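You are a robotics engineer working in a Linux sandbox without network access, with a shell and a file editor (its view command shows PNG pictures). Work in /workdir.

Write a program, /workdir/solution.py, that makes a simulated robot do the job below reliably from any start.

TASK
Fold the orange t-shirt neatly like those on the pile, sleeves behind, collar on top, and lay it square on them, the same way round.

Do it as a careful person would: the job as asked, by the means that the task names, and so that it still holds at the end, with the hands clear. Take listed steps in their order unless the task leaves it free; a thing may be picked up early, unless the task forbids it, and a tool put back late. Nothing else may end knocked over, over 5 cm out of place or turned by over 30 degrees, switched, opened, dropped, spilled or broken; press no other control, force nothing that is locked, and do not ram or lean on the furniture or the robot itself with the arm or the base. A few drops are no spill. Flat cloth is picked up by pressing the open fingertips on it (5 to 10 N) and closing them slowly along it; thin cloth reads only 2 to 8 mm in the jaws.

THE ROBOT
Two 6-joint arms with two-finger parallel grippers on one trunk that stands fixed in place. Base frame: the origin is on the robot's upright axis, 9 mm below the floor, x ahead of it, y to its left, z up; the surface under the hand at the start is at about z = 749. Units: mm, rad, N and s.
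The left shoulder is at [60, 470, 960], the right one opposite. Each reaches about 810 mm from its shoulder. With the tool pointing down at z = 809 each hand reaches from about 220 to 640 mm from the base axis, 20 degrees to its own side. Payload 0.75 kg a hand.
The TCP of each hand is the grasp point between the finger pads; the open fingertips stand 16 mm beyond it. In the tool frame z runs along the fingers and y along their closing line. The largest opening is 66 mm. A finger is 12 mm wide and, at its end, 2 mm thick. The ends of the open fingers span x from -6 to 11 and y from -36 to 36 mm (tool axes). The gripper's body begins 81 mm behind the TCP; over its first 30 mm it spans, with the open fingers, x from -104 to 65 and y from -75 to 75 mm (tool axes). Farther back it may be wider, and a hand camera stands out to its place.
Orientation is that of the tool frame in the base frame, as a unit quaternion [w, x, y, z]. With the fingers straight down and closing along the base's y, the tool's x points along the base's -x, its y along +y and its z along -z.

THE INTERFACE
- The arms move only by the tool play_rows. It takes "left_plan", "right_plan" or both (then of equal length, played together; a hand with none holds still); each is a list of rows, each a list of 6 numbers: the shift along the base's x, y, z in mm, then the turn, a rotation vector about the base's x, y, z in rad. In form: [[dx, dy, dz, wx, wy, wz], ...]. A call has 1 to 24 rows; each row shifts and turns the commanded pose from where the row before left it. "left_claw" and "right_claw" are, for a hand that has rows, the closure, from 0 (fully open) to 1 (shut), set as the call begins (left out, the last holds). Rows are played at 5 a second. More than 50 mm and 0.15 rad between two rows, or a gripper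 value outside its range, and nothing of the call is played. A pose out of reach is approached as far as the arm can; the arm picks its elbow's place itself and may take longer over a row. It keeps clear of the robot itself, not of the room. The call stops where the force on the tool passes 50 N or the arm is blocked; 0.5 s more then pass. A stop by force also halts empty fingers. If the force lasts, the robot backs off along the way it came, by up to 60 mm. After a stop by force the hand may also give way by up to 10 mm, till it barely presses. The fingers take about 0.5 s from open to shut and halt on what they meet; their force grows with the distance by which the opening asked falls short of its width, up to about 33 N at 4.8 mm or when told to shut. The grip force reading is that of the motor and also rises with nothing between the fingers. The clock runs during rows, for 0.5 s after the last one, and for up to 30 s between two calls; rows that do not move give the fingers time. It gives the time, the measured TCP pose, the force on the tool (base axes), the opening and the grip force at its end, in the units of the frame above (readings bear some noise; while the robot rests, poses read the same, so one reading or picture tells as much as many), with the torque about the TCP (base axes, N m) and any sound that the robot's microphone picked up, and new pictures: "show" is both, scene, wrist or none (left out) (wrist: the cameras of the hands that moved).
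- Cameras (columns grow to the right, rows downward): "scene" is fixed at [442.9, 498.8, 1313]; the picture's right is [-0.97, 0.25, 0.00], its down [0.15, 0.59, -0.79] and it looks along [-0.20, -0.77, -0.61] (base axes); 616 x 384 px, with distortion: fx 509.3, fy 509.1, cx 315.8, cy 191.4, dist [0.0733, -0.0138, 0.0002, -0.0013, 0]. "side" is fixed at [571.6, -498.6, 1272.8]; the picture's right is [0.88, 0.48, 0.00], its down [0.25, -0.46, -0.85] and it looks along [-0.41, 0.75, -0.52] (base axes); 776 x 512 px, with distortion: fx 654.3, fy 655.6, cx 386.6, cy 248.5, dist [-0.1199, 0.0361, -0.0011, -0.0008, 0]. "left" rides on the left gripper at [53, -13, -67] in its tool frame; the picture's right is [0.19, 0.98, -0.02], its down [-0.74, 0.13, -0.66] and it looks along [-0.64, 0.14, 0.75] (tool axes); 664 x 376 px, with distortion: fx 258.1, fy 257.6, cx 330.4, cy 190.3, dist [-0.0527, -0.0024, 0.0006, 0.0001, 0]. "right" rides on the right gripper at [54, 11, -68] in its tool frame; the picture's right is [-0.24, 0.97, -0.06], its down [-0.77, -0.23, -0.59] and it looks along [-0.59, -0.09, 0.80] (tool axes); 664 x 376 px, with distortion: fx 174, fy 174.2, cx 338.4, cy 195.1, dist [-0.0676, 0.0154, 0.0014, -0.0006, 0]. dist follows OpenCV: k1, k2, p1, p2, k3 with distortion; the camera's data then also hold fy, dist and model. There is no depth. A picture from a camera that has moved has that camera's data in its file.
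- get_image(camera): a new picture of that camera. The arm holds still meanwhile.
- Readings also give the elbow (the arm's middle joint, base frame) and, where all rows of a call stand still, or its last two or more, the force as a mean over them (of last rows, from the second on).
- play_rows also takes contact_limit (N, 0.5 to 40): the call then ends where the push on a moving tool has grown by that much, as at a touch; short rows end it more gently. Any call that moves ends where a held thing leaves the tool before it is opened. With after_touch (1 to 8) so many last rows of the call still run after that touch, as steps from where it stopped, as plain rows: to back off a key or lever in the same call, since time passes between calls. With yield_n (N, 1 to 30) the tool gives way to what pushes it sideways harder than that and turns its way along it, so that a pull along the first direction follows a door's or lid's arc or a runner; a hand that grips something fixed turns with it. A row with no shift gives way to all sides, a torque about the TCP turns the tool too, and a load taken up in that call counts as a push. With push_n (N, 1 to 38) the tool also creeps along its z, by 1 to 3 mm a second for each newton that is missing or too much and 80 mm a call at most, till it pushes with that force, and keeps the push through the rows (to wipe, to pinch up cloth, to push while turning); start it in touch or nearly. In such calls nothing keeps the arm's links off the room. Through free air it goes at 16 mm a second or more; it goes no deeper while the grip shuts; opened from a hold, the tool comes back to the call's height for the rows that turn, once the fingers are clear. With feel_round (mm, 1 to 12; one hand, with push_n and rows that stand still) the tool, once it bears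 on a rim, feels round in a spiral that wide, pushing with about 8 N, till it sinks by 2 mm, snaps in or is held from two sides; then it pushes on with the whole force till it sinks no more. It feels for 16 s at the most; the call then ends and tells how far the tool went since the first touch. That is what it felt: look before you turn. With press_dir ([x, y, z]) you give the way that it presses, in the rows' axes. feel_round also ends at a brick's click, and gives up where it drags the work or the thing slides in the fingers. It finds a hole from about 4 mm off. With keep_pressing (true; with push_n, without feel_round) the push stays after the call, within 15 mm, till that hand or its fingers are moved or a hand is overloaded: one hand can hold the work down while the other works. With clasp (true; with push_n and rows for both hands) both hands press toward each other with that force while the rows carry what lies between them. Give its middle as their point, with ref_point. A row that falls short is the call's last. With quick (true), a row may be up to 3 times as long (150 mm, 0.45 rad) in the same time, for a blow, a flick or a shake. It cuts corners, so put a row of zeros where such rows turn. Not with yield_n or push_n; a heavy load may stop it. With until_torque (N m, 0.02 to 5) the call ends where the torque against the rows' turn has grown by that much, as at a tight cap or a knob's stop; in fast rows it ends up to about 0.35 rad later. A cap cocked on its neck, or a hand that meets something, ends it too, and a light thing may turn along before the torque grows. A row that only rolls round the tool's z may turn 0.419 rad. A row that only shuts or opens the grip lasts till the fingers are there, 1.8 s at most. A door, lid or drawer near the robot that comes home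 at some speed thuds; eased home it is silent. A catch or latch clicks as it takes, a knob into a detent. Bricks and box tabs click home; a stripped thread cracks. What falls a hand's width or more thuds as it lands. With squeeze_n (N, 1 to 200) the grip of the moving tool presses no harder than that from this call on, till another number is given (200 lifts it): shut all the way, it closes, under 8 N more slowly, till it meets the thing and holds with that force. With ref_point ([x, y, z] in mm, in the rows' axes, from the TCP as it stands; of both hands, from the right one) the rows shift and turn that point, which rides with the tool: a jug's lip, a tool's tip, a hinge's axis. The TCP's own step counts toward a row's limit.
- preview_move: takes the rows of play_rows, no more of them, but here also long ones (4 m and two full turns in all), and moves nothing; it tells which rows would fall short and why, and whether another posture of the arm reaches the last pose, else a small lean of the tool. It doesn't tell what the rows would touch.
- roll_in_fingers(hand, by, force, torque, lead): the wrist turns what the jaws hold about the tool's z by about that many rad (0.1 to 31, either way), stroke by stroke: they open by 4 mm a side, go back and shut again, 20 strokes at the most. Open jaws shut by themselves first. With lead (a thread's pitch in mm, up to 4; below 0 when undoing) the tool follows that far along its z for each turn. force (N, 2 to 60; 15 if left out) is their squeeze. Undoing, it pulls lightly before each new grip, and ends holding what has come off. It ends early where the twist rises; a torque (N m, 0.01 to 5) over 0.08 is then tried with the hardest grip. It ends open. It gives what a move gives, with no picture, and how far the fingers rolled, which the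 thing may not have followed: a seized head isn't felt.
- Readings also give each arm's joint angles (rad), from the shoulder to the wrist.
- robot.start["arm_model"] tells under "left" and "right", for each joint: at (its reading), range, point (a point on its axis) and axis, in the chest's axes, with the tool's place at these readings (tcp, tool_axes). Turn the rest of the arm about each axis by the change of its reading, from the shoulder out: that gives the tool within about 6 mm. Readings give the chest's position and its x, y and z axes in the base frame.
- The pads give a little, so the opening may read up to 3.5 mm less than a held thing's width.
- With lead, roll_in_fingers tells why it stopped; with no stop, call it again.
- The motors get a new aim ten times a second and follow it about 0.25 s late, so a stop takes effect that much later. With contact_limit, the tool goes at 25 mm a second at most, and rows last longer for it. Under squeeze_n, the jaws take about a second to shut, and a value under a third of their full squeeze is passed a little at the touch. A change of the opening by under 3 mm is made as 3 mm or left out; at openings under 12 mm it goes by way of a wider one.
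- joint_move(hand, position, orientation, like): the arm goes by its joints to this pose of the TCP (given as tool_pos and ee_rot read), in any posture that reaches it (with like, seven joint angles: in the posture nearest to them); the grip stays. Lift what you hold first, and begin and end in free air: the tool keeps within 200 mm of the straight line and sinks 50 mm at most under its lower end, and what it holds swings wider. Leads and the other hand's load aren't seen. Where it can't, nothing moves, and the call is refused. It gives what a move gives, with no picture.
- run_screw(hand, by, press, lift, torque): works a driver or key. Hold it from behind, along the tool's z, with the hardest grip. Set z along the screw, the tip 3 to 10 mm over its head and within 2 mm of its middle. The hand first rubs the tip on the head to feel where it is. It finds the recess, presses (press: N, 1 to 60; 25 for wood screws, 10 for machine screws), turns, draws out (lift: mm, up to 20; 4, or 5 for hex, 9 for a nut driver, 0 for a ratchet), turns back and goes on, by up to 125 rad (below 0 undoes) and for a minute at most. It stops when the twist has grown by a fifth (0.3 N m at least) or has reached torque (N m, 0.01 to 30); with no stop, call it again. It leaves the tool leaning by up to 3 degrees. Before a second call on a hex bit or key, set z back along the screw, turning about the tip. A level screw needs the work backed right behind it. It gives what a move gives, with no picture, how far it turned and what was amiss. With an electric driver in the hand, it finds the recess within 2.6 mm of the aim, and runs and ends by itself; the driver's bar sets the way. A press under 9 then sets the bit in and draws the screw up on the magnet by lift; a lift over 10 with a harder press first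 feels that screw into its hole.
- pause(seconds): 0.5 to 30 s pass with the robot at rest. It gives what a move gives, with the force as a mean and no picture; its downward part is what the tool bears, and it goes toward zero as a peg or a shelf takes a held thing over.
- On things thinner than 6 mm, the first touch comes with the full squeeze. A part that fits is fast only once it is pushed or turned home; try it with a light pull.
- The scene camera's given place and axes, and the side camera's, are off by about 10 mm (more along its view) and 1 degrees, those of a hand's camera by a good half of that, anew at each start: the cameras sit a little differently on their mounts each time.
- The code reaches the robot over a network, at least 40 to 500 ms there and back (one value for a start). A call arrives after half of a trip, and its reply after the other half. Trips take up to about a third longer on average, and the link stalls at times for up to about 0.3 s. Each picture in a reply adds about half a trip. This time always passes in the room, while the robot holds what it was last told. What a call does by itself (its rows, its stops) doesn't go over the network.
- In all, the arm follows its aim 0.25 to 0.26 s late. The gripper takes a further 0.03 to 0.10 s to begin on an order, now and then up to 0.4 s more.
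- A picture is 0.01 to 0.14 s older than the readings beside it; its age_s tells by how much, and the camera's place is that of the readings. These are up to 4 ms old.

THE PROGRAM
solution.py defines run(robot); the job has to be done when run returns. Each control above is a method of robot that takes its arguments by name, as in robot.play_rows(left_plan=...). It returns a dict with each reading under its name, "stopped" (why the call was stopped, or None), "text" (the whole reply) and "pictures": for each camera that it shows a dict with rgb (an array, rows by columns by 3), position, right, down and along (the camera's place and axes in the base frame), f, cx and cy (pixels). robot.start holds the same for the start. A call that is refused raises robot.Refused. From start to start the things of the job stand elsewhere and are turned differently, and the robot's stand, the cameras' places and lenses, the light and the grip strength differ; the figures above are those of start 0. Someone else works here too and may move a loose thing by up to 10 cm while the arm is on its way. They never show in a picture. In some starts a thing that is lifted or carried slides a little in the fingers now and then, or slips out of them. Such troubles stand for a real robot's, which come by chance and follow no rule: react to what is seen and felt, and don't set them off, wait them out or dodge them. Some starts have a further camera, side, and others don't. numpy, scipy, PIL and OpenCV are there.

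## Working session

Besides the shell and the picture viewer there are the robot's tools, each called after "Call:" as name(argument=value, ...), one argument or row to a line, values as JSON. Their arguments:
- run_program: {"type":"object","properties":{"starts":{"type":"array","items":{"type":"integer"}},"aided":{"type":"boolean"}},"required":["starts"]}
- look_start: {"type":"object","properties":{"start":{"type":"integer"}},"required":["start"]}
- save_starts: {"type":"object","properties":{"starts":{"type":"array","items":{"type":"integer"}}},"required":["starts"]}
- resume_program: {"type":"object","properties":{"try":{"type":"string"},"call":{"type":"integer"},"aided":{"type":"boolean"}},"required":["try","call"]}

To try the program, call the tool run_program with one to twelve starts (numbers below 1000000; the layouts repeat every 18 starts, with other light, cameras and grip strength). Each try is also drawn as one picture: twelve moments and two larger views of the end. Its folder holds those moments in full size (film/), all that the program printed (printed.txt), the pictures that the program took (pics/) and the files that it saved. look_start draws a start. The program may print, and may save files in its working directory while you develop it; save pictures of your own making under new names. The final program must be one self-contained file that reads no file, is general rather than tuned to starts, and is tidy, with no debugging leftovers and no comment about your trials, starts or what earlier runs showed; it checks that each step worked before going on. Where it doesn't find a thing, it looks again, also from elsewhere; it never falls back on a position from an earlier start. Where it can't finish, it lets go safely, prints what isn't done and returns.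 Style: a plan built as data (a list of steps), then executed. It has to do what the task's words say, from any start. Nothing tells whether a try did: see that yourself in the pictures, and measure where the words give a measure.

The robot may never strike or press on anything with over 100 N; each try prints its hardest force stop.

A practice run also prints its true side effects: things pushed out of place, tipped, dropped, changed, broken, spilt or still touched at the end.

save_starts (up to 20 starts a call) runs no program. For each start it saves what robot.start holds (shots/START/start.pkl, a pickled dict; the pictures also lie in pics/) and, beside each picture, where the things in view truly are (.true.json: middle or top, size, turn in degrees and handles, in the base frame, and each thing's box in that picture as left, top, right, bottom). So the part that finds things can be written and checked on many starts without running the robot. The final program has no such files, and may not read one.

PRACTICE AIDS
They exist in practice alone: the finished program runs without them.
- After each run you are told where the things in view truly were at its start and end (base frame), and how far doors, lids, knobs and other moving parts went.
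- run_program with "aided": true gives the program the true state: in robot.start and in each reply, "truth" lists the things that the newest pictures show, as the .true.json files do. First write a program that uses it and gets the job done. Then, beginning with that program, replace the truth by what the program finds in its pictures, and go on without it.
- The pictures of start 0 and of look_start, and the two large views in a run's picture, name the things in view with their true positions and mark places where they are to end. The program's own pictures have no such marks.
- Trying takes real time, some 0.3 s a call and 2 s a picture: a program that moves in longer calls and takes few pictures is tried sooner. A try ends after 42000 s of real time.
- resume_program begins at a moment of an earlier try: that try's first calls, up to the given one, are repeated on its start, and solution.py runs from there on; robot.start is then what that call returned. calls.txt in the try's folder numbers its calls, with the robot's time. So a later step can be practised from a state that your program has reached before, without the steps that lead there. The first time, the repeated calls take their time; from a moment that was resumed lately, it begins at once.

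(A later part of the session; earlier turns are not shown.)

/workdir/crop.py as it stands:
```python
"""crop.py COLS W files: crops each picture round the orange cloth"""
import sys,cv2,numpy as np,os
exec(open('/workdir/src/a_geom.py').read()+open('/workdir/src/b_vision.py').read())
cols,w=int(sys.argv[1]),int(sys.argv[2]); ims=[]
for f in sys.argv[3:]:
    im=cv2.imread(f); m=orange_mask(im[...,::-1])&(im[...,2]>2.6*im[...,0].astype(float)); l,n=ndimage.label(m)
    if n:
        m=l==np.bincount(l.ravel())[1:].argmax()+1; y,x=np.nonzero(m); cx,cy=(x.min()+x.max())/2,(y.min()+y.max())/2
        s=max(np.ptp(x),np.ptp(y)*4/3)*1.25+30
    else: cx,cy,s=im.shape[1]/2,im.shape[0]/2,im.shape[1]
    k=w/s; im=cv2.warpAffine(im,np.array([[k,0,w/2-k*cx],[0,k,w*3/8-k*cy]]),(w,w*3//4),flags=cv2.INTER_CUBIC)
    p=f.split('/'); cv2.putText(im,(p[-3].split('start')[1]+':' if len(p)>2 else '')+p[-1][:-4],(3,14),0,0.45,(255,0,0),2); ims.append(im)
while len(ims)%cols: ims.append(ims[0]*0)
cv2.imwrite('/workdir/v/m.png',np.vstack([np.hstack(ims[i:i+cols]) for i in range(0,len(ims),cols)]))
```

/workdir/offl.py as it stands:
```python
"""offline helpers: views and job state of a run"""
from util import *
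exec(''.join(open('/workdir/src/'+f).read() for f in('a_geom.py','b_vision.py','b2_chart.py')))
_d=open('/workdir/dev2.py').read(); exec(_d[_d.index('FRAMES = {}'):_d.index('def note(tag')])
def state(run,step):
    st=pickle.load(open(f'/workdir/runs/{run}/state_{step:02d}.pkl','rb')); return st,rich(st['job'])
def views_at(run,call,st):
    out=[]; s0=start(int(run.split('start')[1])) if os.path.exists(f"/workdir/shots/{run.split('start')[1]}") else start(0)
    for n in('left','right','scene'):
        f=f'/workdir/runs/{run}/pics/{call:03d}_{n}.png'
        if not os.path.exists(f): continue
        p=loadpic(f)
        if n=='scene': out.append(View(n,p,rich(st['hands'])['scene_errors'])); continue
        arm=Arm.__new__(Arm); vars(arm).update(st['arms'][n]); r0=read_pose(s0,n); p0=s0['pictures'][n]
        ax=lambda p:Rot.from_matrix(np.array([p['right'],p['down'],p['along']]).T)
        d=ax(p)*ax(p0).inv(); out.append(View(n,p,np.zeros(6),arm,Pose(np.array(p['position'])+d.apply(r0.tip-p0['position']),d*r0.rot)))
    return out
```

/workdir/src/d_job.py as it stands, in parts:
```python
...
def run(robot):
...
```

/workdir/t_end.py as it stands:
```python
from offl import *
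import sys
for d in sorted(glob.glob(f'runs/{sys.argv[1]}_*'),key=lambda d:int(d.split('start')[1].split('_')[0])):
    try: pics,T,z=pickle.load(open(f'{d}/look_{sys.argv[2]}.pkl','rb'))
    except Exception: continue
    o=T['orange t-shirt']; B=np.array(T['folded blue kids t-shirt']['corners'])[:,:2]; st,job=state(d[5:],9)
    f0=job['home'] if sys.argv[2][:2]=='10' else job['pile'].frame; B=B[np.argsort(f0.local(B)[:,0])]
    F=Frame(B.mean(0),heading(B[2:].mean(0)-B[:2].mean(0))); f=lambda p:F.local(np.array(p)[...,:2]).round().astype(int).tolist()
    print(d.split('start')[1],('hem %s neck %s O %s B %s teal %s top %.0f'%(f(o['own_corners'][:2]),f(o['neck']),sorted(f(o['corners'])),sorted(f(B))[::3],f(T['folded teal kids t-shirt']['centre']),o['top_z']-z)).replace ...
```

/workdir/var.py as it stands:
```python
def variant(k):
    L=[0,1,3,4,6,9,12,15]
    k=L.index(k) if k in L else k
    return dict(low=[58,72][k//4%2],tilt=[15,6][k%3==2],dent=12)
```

```bash
cd /workdir && ./rs 031 'TROUBLE|hem|stacked|returned'; python t_end.py 031 9stacked; echo; python t_end.py 031 10returned | sed -E 's/ B \[\[[^]]*\]\]//'; python stk.py 031 9stacked:s,9stacked:r,10returned:r
```

```text
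0 hem 13 @70|hem -31 @71|stacked (336,-126 38° 219x177) [-7.9 0.9] 0.2 @77|returned (357,-440 -27° 222x172) [-0.1 -4.2] 1.9 @82
1 T the cloth was moved @47|T check @52|hem 11 @73|hem -36 @74|stacked (333,-109 34° 219x194) [-3.3 9.4] -0.8 @80|returned (334,-382 26° 221x192) [16 -5.8] 5.8 @85
3 T stopped in row 4 (left hand): the held thing left the tool @35|T check @40|hem 22 @93|hem 36 @94|hem 23 @95|stacked (355,-103 39° 197x191) [20 11] -0.6 @101|returned (401,-165 39° 199x181) [-43 131] 18 @106|T check @106|returned (497,-282 22° 198x180) [-1.2 -6.7] 1.8 @111
4 hem 9.3 @68|hem -41 @69|stacked (305,-111 34° 209x193) [-5.7 14] -2.0 @75|returned (339,-200 32° 216x181) [-156 129] 30 @80|T check @80|returned (387,-254 35° 219x180) [-112 72] 33 @85|T check @85|returned (507,-324 9.9° 219x180) [-3.3 -10] 7.4 @90
6 hem 21 @63|hem -0.1 @64|hem -18 @65|stacked (363,-80 38° 173x179) [37 10] 3.4 @71|returned (442,-381 69° 170x182) [22 -18] 9.4 @76|T check @76|returned (418,-379 64° 170x181) [9.8 6.2] 4.6 @81
9 hem 20 @67|hem -38 @68|stacked (310,-94 30° 217x180) [-3.1 11] -4.2 @74|returned (341,-195 29° 220x176) [-220 53] 50 @79|T check @79|returned (392,-248 32° 222x171) [-156 17] 53 @84|T check @84|returned (540,-304 -14° 219x172) [-5. -2.] 5.5 @89
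12 hem -5.4 @67|hem -37 @68|stacked (319,-108 30° 222x184) [-7.2 8. ] -3.4 @74|returned (344,-517 -26° 222x178) [1.9 -2.8] 3.6 @80
15 hem 13 @67|hem -54 @68|stacked (306,-121 33° 252x206) [-25 15] -4.8 @74|returned (379,-208 35° 226x183) [-106 196] 2.4 @79|T check @79|returned (584,-310 29° 201x182) [-10 -12] -3.7 @84
0 hem [[64,21 60,-1]] neck [105,12] O [[-114,81 -110,-79 95,87 103,-81]] B [[-99,69 98,93]] teal [8,5] top 74
1 hem [[64,22 66,-7]] neck [111,1] O [[-109,-74 -106,103 101,92 106,-81]] B [[-99,70 98,-93]] teal [8,6] top 82
3 hem [[148,9 139,-6]] neck [111,12] O [[-75,-73 -58,98 129,75 139,-66]] B [[-96,-69 97,92]] teal [12,0] top 89
4 hem [[62,47 62,12]] neck [109,3] O [[-114,-50 -91,121 92,-85 107,87]] B [[-100,-68 99,93]] teal [10,6] top 76
6 hem [[122,17 105,15]] neck [116,3] O [[-48,90 -36,-71 102,-82 112,96]] B [[-94,-70 97,-92]] teal [10,2] top 95
9 hem [[62,19 59,-5]] neck [111,12] O [[-114,-58 -91,107 107,-73 108,87]] B [[-99,-69 99,93]] teal [10,6] top 80
12 hem [[65,38 67,-12]] neck [107,2] O [[-118,-67 -106,109 93,-83 107,89]] B [[-99,70 99,-93]] teal [7,3] top 75
15 hem [[51,20 49,-19]] neck [110,1] O [[-123,-74 -117,92 99,88 105,-85]] B [[-99,-70 100,93]] teal [9,5] top 77

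0 hem [[63,19 61,-2]] neck [106,10] O [[-114,81 -110,-81 103,-82 118,63]] teal [8,4] top 74
1 hem [[55,32 60,3]] neck [102,16] O [[-119,101 -110,-76 77,115 104,-65]] teal [1,12] top 79
3 hem [[148,11 139,-5]] neck [111,16] O [[-74,-74 -61,95 129,78 141,-65]] teal [11,1] top 74
4 hem [[52,51 53,21]] neck [101,22] O [[-120,-50 -106,118 90,-67 99,100]] teal [3,10] top 72
6 hem [[127,16 110,14]] neck [116,2] O [[-47,90 -36,-72 97,115 103,-83]] teal [12,2] top 93
9 hem [[62,14 57,-9]] neck [110,4] O [[-119,-53 -91,110 102,-80 110,81]] teal [10,5] top 73
12 hem [[61,29 65,-13]] neck [105,-5] O [[-122,-68 -107,107 94,-85 105,84]] teal [7,3] top 73
15 hem [[54,14 45,-20]] neck [108,-1] O [[-127,-70 -108,94 97,96 101,-85]] teal [10,6] top 74
```

View /workdir/v/m.png

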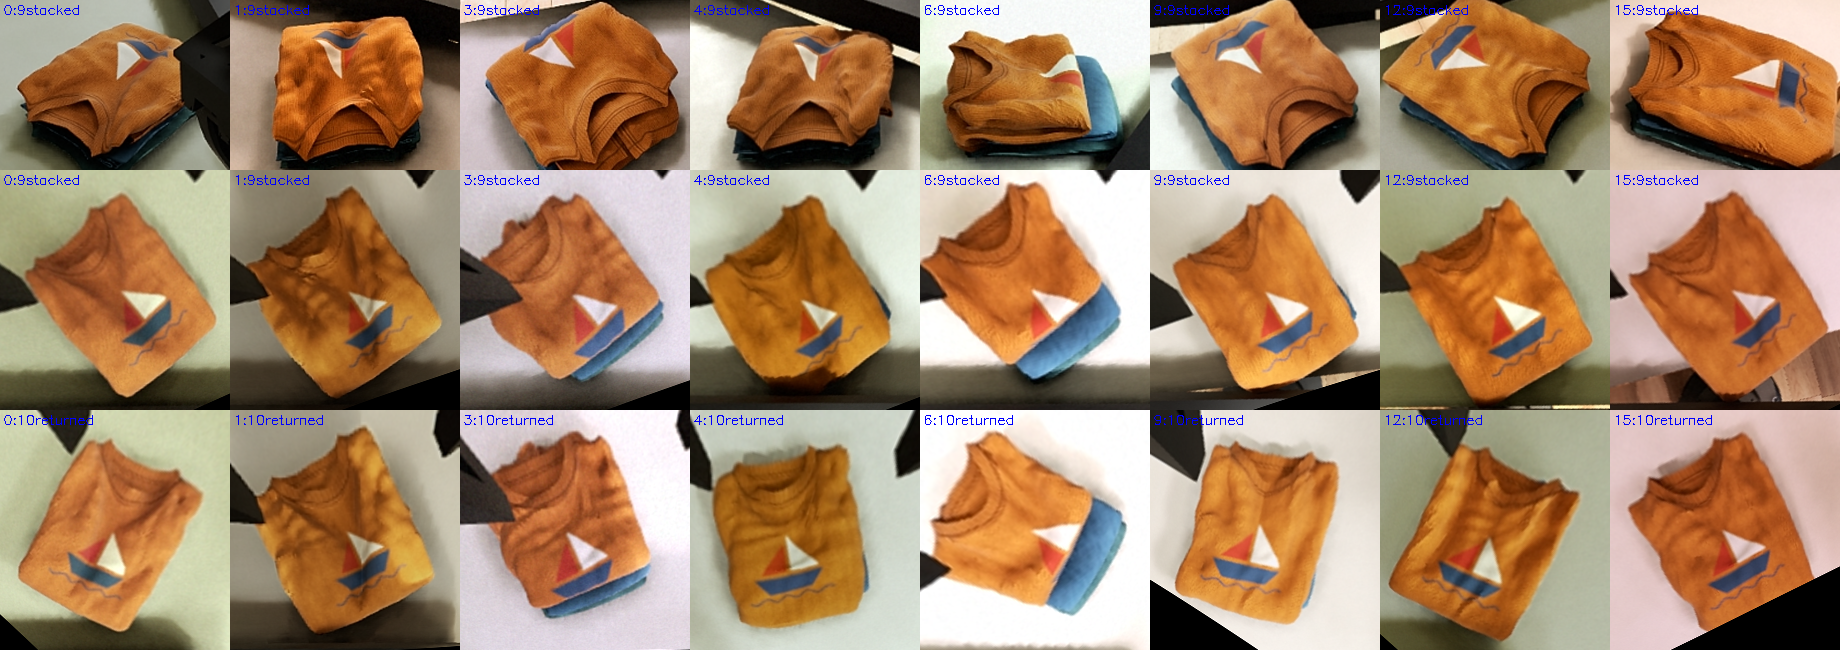

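```bash
cd /workdir && cat > drag.py <<'E'
"""drag.py RUN starts...: the scene pictures of the last fold"""
import sys,glob,os,json,subprocess
fs=[]
for n in sys.argv[2:]:
    d=f'runs/{sys.argv[1]}_start{n}/pics/'
    S=[f for f in sorted(glob.glob(d+'*_scene.png')) if not os.path.exists(f[:-9]+'left.png')]
    fs+=S[1:5]
subprocess.run(['python','crop.py','4','400']+fs)
E
python drag.py 031 3 6 4;  sed -n '/STEP fold the shirt in half/,/stacked/p' runs/031_start4/log.txt | ./l2 100 | grep -E 'haul' | sed -E 's/ z \[[^]]*\]//; s/haul//' | paste - - 
```

```text
65  l [434 52 829] err [1 -3.7 -13.5] Fz -1.2 w 3.2	65  r [518 -64 829] err [-6.3 0.7 -17.8] Fz -3.2 w 3.2
66  l [317 -30 834] err [2.2 0.3 -12.3] Fz -1.5 w 3.2	66  r [403 -145 834] err [-0.7 2.3 -4.7] Fz -2.0 w 3.2
67  l [166 -142 896] err [4.9 0.8 -6.5] Fz 0.0 w 3.2	67  r [252 -257 896] err [2.8 2.7 5.5] Fz -1.8 w 3.2
68  l [156 -149 966] err [2.6 -2 -19.8] Fz -2.8 w 3.2	68  r [242 -265 966] err [-1.8 -1 -1.1] Fz -2.7 w 3.2
69  l [136 -164 966] err [0.5 -1.2 9.7] Fz -1.3 w 3.2	69  r [222 -280 966] err [3.5 0.8 4.1] Fz -0.8 w 3.2
70  l [136 -164 966] err [0.5 -1.1 9.7] Fz -3.1 w 3.2	70  r [222 -280 966] err [3.6 0.2 4.4] Fz -0.4 w 3.2
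71  l [240 -87 921] err [-3.8 -3.9 3.7] Fz -0.7 w 3.2	71  r [326 -203 921] err [-0.8 -3.2 3.1] Fz 0.4 w 3.2
72  l [337 -16 795] err [-4.5 -4.7 20.9] Fz 2.4 w 3.2	72  r [422 -131 795] err [-1.9 -3.4 0.2] Fz 1.6 w 3.2
```

View /workdir/v/m.png

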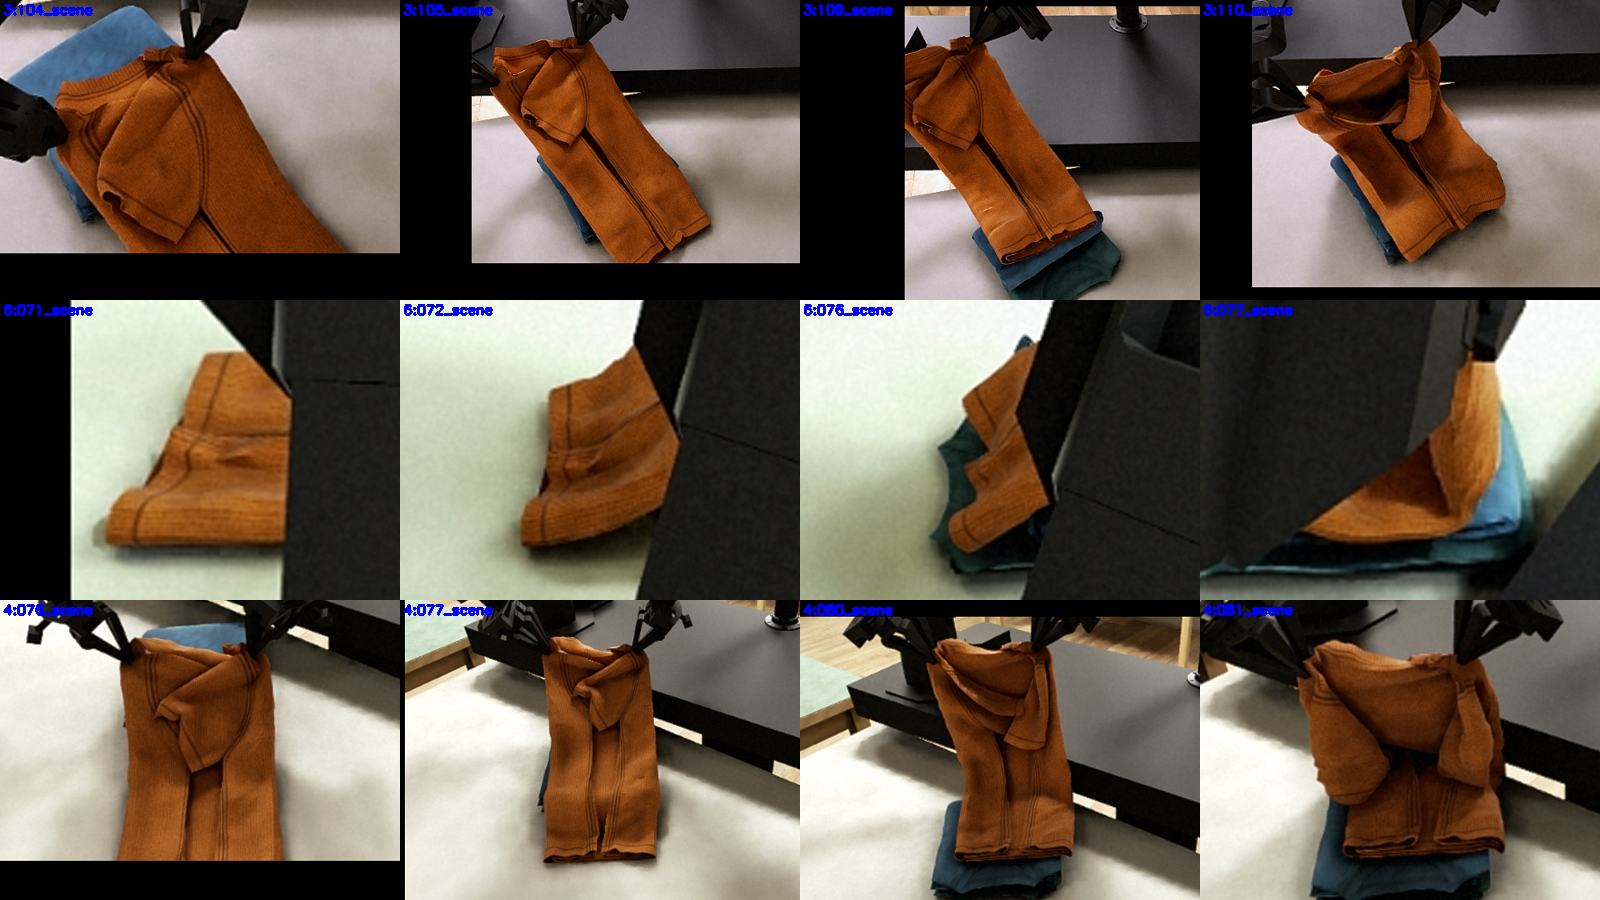

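```bash
cd /workdir && wc -l src/*.py dev2.py var.py && cat src/d_job.py
```

```text
  206 src/a_geom.py
  102 src/b2_chart.py
  206 src/b_vision.py
  110 src/c_motion.py
  432 src/d_job.py
   93 dev2.py
    4 var.py
 1153 total
# ---------------------------------------------------------------- the job

# Heights over the table (mm) between which each thing's edge is looked for.
FLAT, STRIP, PILE, ON_PILE = (2,), (3, 9), (14, 30), (50, 62)
PILE_TOP = 41.0

# Where the hands look from to measure the flat shirt: x, y aside, height, heading inward, lean.
MEASURING_POSES = [(300, 150, 380, 20, 5), (260, 130, 260, 0, 10), (450, 140, 200, -90, -25),
                   (330, 140, 150, 0, 0), (330, 220, 120, 90, 10), (520, 220, 150, 130, 0),
                   (420, 250, 330, 90, 15)]
WORK_MIDDLE = np.array([460.0, 50.0])

# Leans (deg), tried in turn, that set one fingertip on the table while the other stands on the cloth.
PINCH_TILTS = (2.5, 5.5, -0.5)


class Job:
    """What is known of the shirt and the pile, with the moves that fold and the checks that follow them."""

    def __init__(self, robot):
        self.hands = Hands(robot)
        self.table = 740.0          # a first guess; measured with the shirt
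        self.shirt = None           # frame in the hem's middle, headed toward the collar
        self.scale = np.ones(2)
        self.cloth = None           # the shirt's patch, as last seen
        self.pile = None            # the pile's box, headed toward the collars
        self.pile_patch = None
        self.home = None            # the frame in which the pile belongs
        self.seat = None            # the pile's frame in that of the shirt on it
        self.width = None           # what the shirt is folded to
        self.misses = dict.fromkeys(HANDS, 0)       # pinches in a row that came up empty

    # ------------------------------------------------ looking

    def spot(self, place, colour, heights, within=200, cameras=CAMERAS):
        """The patch nearest to a place in the newest pictures, or None."""
        patches = find_patches(self.hands.views(cameras), colour, self.table + np.array(heights))
        patches = sorted(patches, key=lambda patch: np.linalg.norm(patch.middle - place))
        return patches[0] if patches and np.linalg.norm(patches[0].middle - place) < within else None

    def survey(self, place, colour, heights):
        """Looks at a place with both hands, from elsewhere too if the thing doesn't show."""
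        for x, aside, height in ((340, 210, 300), (270, 270, 360), (430, 260, 300)):
            poses = {}
            for hand in HANDS:
                tip = np.array([x, place[1] + SIDE[hand] * aside, self.table + height])
                way = place - tip[:2]
                tilt = np.arctan2(np.linalg.norm(way) + 55, height + 90) - 38 * DEG
                poses[hand] = Pose(tip, lean(way, tilt) * yawed(heading(way)))
            self.hands.swing(poses, opening=JAW, show="both")
            patch = self.spot(place, colour, heights)
            if patch:
                return patch
        raise Failed("the cameras don't show the cloth")

    def look_down(self, frame):
        """Looks at a folded shirt's place from above, between the right hand's fingers."""
        yaw = wrap(2 * frame.angle) / 2
        pose = Pose(above(frame.origin - 55 * unit(yaw), self.table + 310), yawed(yaw))
        self.hands.swing({**self.left_aside(), "right": pose}, opening=JAW, show="both")

    def left_aside(self):
        return {"left": Pose(np.array([300, 280, self.table + 300]), yawed(-1.2))}

    def measure_shirt(self):
        """Measures the flat shirt from many sides, and by it the errors of the arms and cameras."""
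        hands, sightings = self.hands, []
        for errors in [hands.scene_errors] + [arm.errors for arm in hands.arms.values()]:
            errors[:] = 0
        for spot in MEASURING_POSES:
            x, aside, height, inward, tilt = spot
            yaws = {hand: -SIDE[hand] * inward * DEG for hand in HANDS}
            hands.swing({hand: Pose(np.array([x, 30 + SIDE[hand] * aside, self.table + height]),
                                    lean(unit(yaw), tilt * DEG) * yawed(yaw)) for hand, yaw in yaws.items()},
                        opening=JAW, hold=1, show="both" if spot is MEASURING_POSES[-1] else "wrist")
            for view in hands.views():
                rays = view.edge_rays(view.blobs_near(orange_mask(view.rgb), self.table, WORK_MIDDLE, 380), 6)
                if len(rays) > 20:
                    sightings.append((view, rays))
        if len(sightings) < 6:
            raise Failed("the cameras don't show the orange shirt")
        points = np.vstack([view.on_plane(rays, self.table)[0] for view, rays in sightings])
        guesses = [Frame(np.median(points, axis=0), turn * DEG).moved(-LENGTH / 2) for turn in range(0, 360, 45)]
        rough = place_shirt(points, 1, guesses)[0]
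        shirt, z, scale, misses = calibrate(hands.arms.values(), sightings, rough, self.table)
        note("cal", shirt.origin, shirt.angle / DEG, z, scale * 100, np.array(misses))
        if max(misses) > 4:
            raise Failed("the pictures of the shirt don't agree")
        self.shirt, self.table, self.scale = shirt, z - FLAT[0], scale
        self.cloth = (self.spot(shirt.at(LENGTH / 2, 0), orange_mask, FLAT)
                      or self.survey(shirt.at(LENGTH / 2, 0), orange_mask, FLAT))

    def find_pile(self):
        """Finds the pile where it belongs, its size and the end at which its collars lie."""
        places = [self.home] if self.home else []
        for place in places + [Frame((420, -380), -0.5), Frame((330, -520), -1.0), Frame((580, -300), 0)]:
            for within in (300, 80):
                self.look_down(place)
                patch = self.spot(place.origin, pile_mask, PILE, within)
                if not patch:
                    break
                box = fit_box(patch, 0)
                if box.width > box.length:
                    box = fit_box(patch, box.frame.angle + np.pi / 2)
                place = box.frame
            if patch and 0.4 < box.length / LENGTH < 0.6 and 0.33 < box.width / LENGTH < 0.5:
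                break
        else:
            raise Failed("the cameras don't show the pile")
        front, rear = collar_marks(self.hands.views(["right"])[0], box, self.table + PILE_TOP)
        note("pile", box, front * 1000, rear * 1000)
        if rear > 1.3 * front:
            box = box._replace(frame=box.frame.moved(0, turn=np.pi))
        self.pile, self.pile_patch, self.home = box, patch, box.frame
        self.width = self.width or np.clip(box.width, 172, 184)

    def see_shirt(self, folds):
        """Finds the shirt again after so many side folds; gives its width below the sleeves."""
        self.cloth = self.survey(self.shirt.at(LENGTH / 2, 0), orange_mask, STRIP if folds == 2 else FLAT)
        if folds == 2:
            box = fit_box(self.cloth, self.shirt.angle)
            note("strip", box, [self.between_edges(box.frame, u)[1] * 2 // 1 for u in (-180, -90, 0, 90, 160)])
            if box.width < self.width + 45:
                self.shirt = box.frame.moved(-box.length / 2)
                return box.width
        folds = min(folds, 1)
        guesses = [self.shirt, Frame(self.cloth.middle, self.shirt.angle).moved(-LENGTH / 2, 45 * folds)]
        self.shirt, fold, miss = place_shirt(self.cloth.edge, self.scale, guesses, *[self.width / 2] * folds)
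        note("shirt", self.shirt.origin, self.shirt.angle / DEG, fold, miss)
        return 2 * max(self.between_edges(self.shirt, u)[1] for u in (50, 200))

    # ------------------------------------------------ handling cloth

    def hover(self, poses, opening, patch):
        """Brings the hands over their places, and makes sure that the cloth still lies there."""
        self.hands.swing(poses, opening=opening, show="both")
        if has_moved(patch, self.hands.views()):
            raise Failed("the cloth was moved")
        self.hands.true_up(poses)

    def empty_hands(self):
        return [hand for hand in HANDS if self.hands.opening(hand) < 0.7]

    def pinch(self, rise=0.0):
        self.hands.shift(HANDS, rise * UP, opening=0, hold=2, pace=5, show=SHOW)
        for hand in self.empty_hands():
            self.misses[hand] += 1
        if self.empty_hands():
            raise Failed("the fingers closed on nothing")
        self.misses = dict.fromkeys(HANDS, 0)

    def haul(self, *stages, pace=40, show="none"):
        """Takes held cloth along paths; if a hand loses it on the way, the other lays it back."""
        done = [dict(self.hands.aim)]
        for stage in stages:
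            if self.empty_hands():
                self.hands.follow(done[::-1], pace=pace)
                raise Failed("the cloth slipped out of the fingers")
            self.hands.follow(stage, pace=pace, show=show)
            done += stage

    def let_go(self):
        """Opens the hands a little and lifts those that are near the table."""
        for hand in HANDS:
            with suppress(Stopped):
                self.hands.shift([hand], opening=max(24, self.hands.opening(hand)), hold=1)
        for hand, aim in list(self.hands.aim.items()):
            with suppress(Stopped):
                self.hands.shift([hand], max(0, self.table + 130 - aim.tip[2]) * UP, pace=30)

    def at_sides(self, frame, u, height, v, skew, tilt, roll):
        """Both hands at u and v to either side, leaning inward by tilt and ahead by skew, rolled (deg)."""
        poses = {}
        for hand, side in SIDE.items():
            inward = frame.angle - side * (90 - skew) * DEG
            poses[hand] = Pose(above(frame.at(u, side * v), self.table + height),
                               lean(unit(inward), tilt * DEG) * yawed(inward + side * roll * DEG))
        return poses

    def level(self, poses, askew=0.0):
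        """The poses leaned into reach so that both fingertips of a hand stay about equally high."""
        return {hand: self.hands.arms[hand].within_reach(pose, askew) for hand, pose in poses.items()}

    def between_edges(self, frame, u):
        """The frame midway between the cloth's side edges at u, and how far they lie from it."""
        edges = side_edges(self.cloth, frame, u)
        return frame.moved(u, (edges[1] - edges[-1]) / 2), (edges[1] + edges[-1]) / 2

    # ------------------------------------------------ the side folds

    def slide_shirt(self, folds, goal, presses, yaws, bulge=(0, 0)):
        """Presses on the shirt with both hands and slides it, kept taut, into the frame goal."""
        start, end = self.shirt.moved(LENGTH / 2), goal.moved(LENGTH / 2)
        for frame in (goal, self.shirt):
            presses = {hand: frame.local(self.hands.arms[hand].nearest_on_table(frame.at(*press)))
                       for hand, press in presses.items()}
        apart = normed(presses["left"] - presses["right"])

        def poses(share, heights):
            frame = start.toward(end, share)
            frame = Frame(frame.origin + np.sin(np.pi * share) * np.array(bulge), frame.angle).moved(-LENGTH / 2)
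            turn, spread = wrap(frame.angle - end.angle), 8 * share ** 0.4 * apart
            return self.level({hand: Pose(above(frame.at(*presses[hand] + side * spread), heights[hand]),
                                          yawed(yaws[hand] * DEG + turn)) for hand, side in SIDE.items()}, 0.15)

        self.hover(poses(0, dict.fromkeys(HANDS, self.table + 60)), 40, self.cloth)
        self.hands.press(HANDS, 62 - 3 * folds, 6)
        heights = {hand: self.hands.aim[hand].tip[2] for hand in HANDS}
        stages = 6 + int(abs(wrap(end.angle - start.angle)) / 0.16)
        self.shirt = goal
        self.hands.follow([poses(share, heights) for share in np.linspace(0, 1, stages + 1)[1:]])
        self.hands.shift(HANDS, 70 * UP)

    def shirt_slid(self, folds, goal, **_):
        self.see_shirt(folds)
        return self.shirt.moved(LENGTH / 2).near(goal.moved(LENGTH / 2), 40, 12)

    def fold_side(self, side):
        """Pinches the hem's corner and the cuff on one side and lays them over onto the back."""
        opening, bite = 36, 23
        shirt, out = self.shirt, side * unit(self.shirt.angle + np.pi / 2)
        edges = {"left": self.scale * (315, 238), "right": self.scale * (45, 166)}
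        yaws = {"left": shirt.angle - np.pi, "right": shirt.angle}
        seen = {hand: np.clip(side_edges(self.cloth, shirt, u)[side], v - 22, v + 3) for hand, (u, v) in edges.items()}
        drawn = shirt.moved(0, side * opening / 2)      # the closing fingers draw the shirt outward

        def poses(turn, height, tilt=0.0, inward=0.0):
            result = {}
            for hand, (u, v) in edges.items():
                radius = v - bite - self.width / 2 + 6
                place = drawn.at(u, side * (seen[hand] - bite - radius * (1 - np.cos(turn)) - inward))
                result[hand] = Pose(above(place, self.table + height + 0.8 * radius * np.sin(turn)),
                                    lean(out, tilt * DEG) * yawed(yaws[hand]))
            return result

        self.hover(self.level({hand: poses(0, 40, -PINCH_TILTS[self.misses[hand] % 3])[hand] for hand in HANDS}),
                   opening, self.cloth)
        self.hands.press(HANDS, 46, 9)
        self.pinch(1)
        arc = [poses(np.pi * t, 5 + 10 * t, 20 * max(0, 2 * t - 1)) for t in np.linspace(0, 1, 13)[1:]]
        self.shirt = drawn
        self.haul(arc[:4], arc[4:])
        self.hands.shift(HANDS, opening=20, hold=1)
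        self.hands.follow([poses(np.pi, 25, 15, 22), poses(np.pi, 80, 10, 35)], pace=20)

    def side_folded(self, side):
        if side > 0:
            return self.see_shirt(1) < CUT["hem"][1] + self.width / 2 + 35
        return self.see_shirt(2) < self.width + 35

    # ------------------------------------------------ the pile

    def pile_goal(self):
        """Where the pile lies in line with the folded strip, collar to collar."""
        return self.shirt.moved(LENGTH + 20 + self.pile.length / 2, turn=np.pi)

    def fetch_pile(self):
        """Presses the right hand's open fingers into the pile and slides it up to the shirt."""
        if self.pile.frame is self.home:
            self.find_pile()
        start, end = self.pile.frame.moved(5), self.pile_goal().moved(5)
        end.origin += 18 * normed(end.origin - start.origin)        # the soft pile trails the fingers
        turn = wrap(end.angle - start.angle)
        middle_yaw = 0.4 + wrap(2 * (start.angle + turn / 2 - 0.4)) / 2
        swerve = 0.45 * max(0, end.local(start.origin)[0]) * end.axes[0]        # round the shirt's collar

        def pose(share, height):
            tip = above(start.toward(end, share).origin - np.sin(np.pi * share) * swerve, self.table + height)
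            return self.level({"right": Pose(tip, yawed(middle_yaw + 1.05 * (share - 0.5) * turn))})

        self.hover({**self.left_aside(), **pose(0, 105)}, JAW, self.pile_patch)
        self.hands.go(pose(0, 19), pace=20)
        self.pile = self.pile._replace(frame=self.pile_goal())
        self.hands.follow([pose(share, 19) for share in np.linspace(0, 1, 9)[1:]], pace=30)
        self.hands.go(pose(1, 120))

    def pile_fetched(self):
        if self.pile.frame is self.home:
            return False
        self.look_down(self.pile.frame)
        self.pile_patch = (self.spot(self.pile.frame.origin, pile_mask, PILE)
                           or self.survey(self.pile.frame.origin, pile_mask, PILE))
        self.pile = fit_box(self.pile_patch, self.pile.frame.angle)
        note("fetched", self.pile, self.pile_goal().local(self.pile.frame.origin), wrap(self.pile.frame.angle - self.pile_goal().angle) / DEG)
        return self.pile.frame.near(self.pile_goal(), 35, 15)

    def fold_onto_pile(self):
        """Draws the strip by its shoulders up onto the pile, as far as its hem, and lays the upper half back over."""
        strip, grip, opening = fit_box(self.cloth, self.shirt.angle + np.pi), 34, 44
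        lane, half = self.between_edges(strip.frame, grip - strip.length / 2)
        self.hover(self.level(self.at_sides(lane, 0, 40, half + 12 - opening / 2, 2, 12, -70)), opening, self.cloth)
        self.hands.press(HANDS, 38, 7)
        self.pinch(-4)
        v, edge, hang = half - 8, self.pile.frame.moved(self.pile.length / 2), 195
        top, back, ahead = PILE_TOP + hang, grip - strip.length + 115, edge.local(lane.origin)[0]
        lift = [self.at_sides(lane, 0, 8, v, 2, 12, -70), self.at_sides(lane, 0, 45, v, 4, 15, -60),
                self.at_sides(lane.toward(edge.moved(ahead), 0.5), -5, PILE_TOP + VAR["low"], v, 5, 20, -50)]
        draw = [self.at_sides(edge, u, PILE_TOP + height, *rest) for u, height, *rest in curve(
            [(ahead - 5, VAR["low"], v, 5, 20, -50), (0.2 * back, VAR["low"] + 5, v, 4, 30, -35), (0.6 * back, VAR["low"] + 25, v, 0, 34, -20),
             (0.95 * back, 125, v, -4, 34, 0)])]
        self.haul(lift, draw[:2], draw[2:], pace=30, show=SHOW2)
        for _ in range(3):
            self.hands.true_up(HANDS, (1, 1, 1))
            self.haul([self.at_sides(edge, back, top, v, -5, 34, 25)], pace=25, show="wrist")
            hem = self.hem_beyond(edge)
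            if hem < -12:
                break
            back -= np.clip(hem + 22, 0, 25)
        end = 2 - grip
        lay = [self.at_sides(edge, u, PILE_TOP + height, *rest) for u, height, *rest in curve(
            [(back, hang, v, -5, 34, 25), (end - 205, 192, v, 0, 34, 20), (end - 140, 168, v, 2, 34, 20),
             (end - 90, 128, v, 4, 34, 30), (end - 35, 72, v, 6, 36, 55), (end + 6, 24, v, 8, 38, 85)])]
        self.haul([self.at_sides(edge, back, top, v, -5, 34, 25)], lay[:5], lay[5:], pace=30, show=SHOW2)
        self.hands.shift(HANDS, opening=20, hold=1)
        self.hands.follow([self.at_sides(edge, end + 6, PILE_TOP + 32, v + 34, 8, 38, 85),
                           self.at_sides(edge, end, PILE_TOP + 95, v + 55, 8, 30, 85)], pace=25)

    def hem_beyond(self, edge):
        """How far the hem of the held strip still lies beyond the pile's edge."""
        patch = self.spot(self.pile.frame.origin, orange_mask, (PILE_TOP + 4,), 400)
        along, across = edge.local(GRID[patch.cells] if patch else [edge.origin]).T
        hems = [along[np.abs(across - v) < 5].max(initial=-100) for v in range(-45, 46, 15)]
        note("hem", np.median(hems))
        return np.median(hems)

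    def see_stack(self):
        """The box of the folded shirt on the pile."""
        self.look_down(self.pile.frame)
        self.pile_patch = (self.spot(self.pile.frame.origin, packet_mask, ON_PILE, cameras=["right"])
                           or self.survey(self.pile.frame.origin, packet_mask, ON_PILE))
        return fit_box(self.pile_patch, self.pile.frame.angle)

    def folded_on_pile(self):
        packet = self.see_stack()
        self.seat = packet.frame.inner(self.pile.frame)
        note("stacked", packet, self.pile.frame.local(packet.frame.origin), wrap(packet.frame.angle - self.pile.frame.angle) / DEG)
        return True

    def return_pile(self):
        """Pushes the pile by its side toward its place, first off the robot's stand if the hand needs the room."""
        start, gap, dent = self.pile.frame, 20, VAR["dent"]
        way = self.home.origin - start.origin
        detours = [Frame(start.origin + 0.3 * np.linalg.norm(way) * unit(heading(way) - turn * DEG), start.angle)
                   for turn in range(0, 91, 5)]
        for goal in [self.home] + detours:
            stand = pushing_stand(self.pile, goal)
            if start.outer(stand).at(-gap, 0)[0] > NEAREST:
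                break

        def pose(share, ahead, height):
            frame = start.on_arc(goal, share).outer(stand)
            return self.level({"right": Pose(above(frame.at(ahead, 0), self.table + height),
                                             lean(frame.axes[0], VAR["tilt"] * DEG) * yawed(frame.angle))}, 0.15)

        note("moved push", stand.origin, stand.angle / DEG, goal.origin, goal.angle / DEG)
        self.hover({**self.left_aside(), **pose(0, -gap, 110)}, JAW, self.pile_patch)
        self.hands.follow([pose(0, -gap, 3), pose(0, dent, 3)], pace=20, show=SHOW2)
        self.pile = self.pile._replace(frame=goal)
        self.hands.follow([pose(share, dent, 3) for share in np.linspace(0, 1, 9)[1:]], pace=20, show=SHOW2)
        self.hands.follow([pose(1, -gap, 8), pose(1, -gap - 10, 120)])

    def pile_returned(self):
        packet = self.see_stack()
        self.pile = self.pile._replace(frame=packet.frame.outer(self.seat))
        note("returned", packet, self.home.local(self.pile.frame.origin), wrap(self.pile.frame.angle - self.home.angle) / DEG)
        return self.pile.frame.near(self.home, 25, 14)


# ---------------------------------------------------------------- the plan

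TRIES = 4

# A step that fails is tried again, beginning so many steps back.
Step = namedtuple("Step", "name act check details back", defaults=(None, {}, 0))


def make_plan():
    return [
        Step("measure the shirt", Job.measure_shirt),
        Step("measure the pile", Job.find_pile),
        Step("turn the shirt crosswise", Job.slide_shirt, Job.shirt_slid,
             dict(folds=0, goal=Frame((518, -122), 91 * DEG), bulge=(10, 30),
                  presses={"left": (385, 65), "right": (65, -50)}, yaws={"left": 50, "right": 75})),
        Step("fold in the near side", Job.fold_side, Job.side_folded, dict(side=1), back=1),
        Step("draw the shirt nearer", Job.slide_shirt, Job.shirt_slid,
             dict(folds=1, goal=Frame((332, -130), 90 * DEG),
                  presses={"left": (360, 45), "right": (60, 45)}, yaws={"left": -40, "right": 55})),
        Step("fold in the far side", Job.fold_side, Job.side_folded, dict(side=-1), back=1),
        Step("turn the collar toward the robot", Job.slide_shirt, Job.shirt_slid,
             dict(folds=2, goal=Frame((675, -25), 162 * DEG),
                  presses={"left": (370, 0), "right": (105, 20)}, yaws={"left": 15, "right": 55})),
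        Step("make room for the pile", Job.slide_shirt, Job.shirt_slid,
             dict(folds=2, goal=Frame((780, 245), -139 * DEG),
                  presses={"left": (115, -15), "right": (370, 25)}, yaws={"left": -5, "right": 60})),
        Step("slide the pile within reach of both hands", Job.fetch_pile, Job.pile_fetched),
        Step("fold the shirt in half on the pile", Job.fold_onto_pile, Job.folded_on_pile),
        Step("slide the pile back to its place", Job.return_pile, Job.pile_returned),
    ]


def attempt(job, step):
    """Does a step and checks it; gives what went wrong, or None."""
    trouble = None
    note("STEP", step.name)
    try:
        step.act(job, **step.details)
    except Failed as failure:
        trouble = str(failure)
        note("TROUBLE", failure)
        job.let_go()
    if not step.check:
        return trouble
    return None if step.check(job, **step.details) else trouble or "it doesn't look right afterwards"


def run(robot):
    job, plan = Job(robot), make_plan()
    number, failures = 0, Counter()
    while number < len(plan):
        step = plan[number]
        try:
            trouble = attempt(job, step)
            failures[number] += bool(trouble)
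            if failures[number] == TRIES:
                raise Failed(trouble)
        except (Failed, robot.Refused) as failure:
            print(f"Could not {step.name}: {failure}.")
            print("Not done: " + "; ".join(left.name for left in plan[number:]) + ".")
            return
        if trouble: note("TROUBLE check")
        number += -step.back if trouble else 1
    print("The orange shirt lies folded on the pile.")
```

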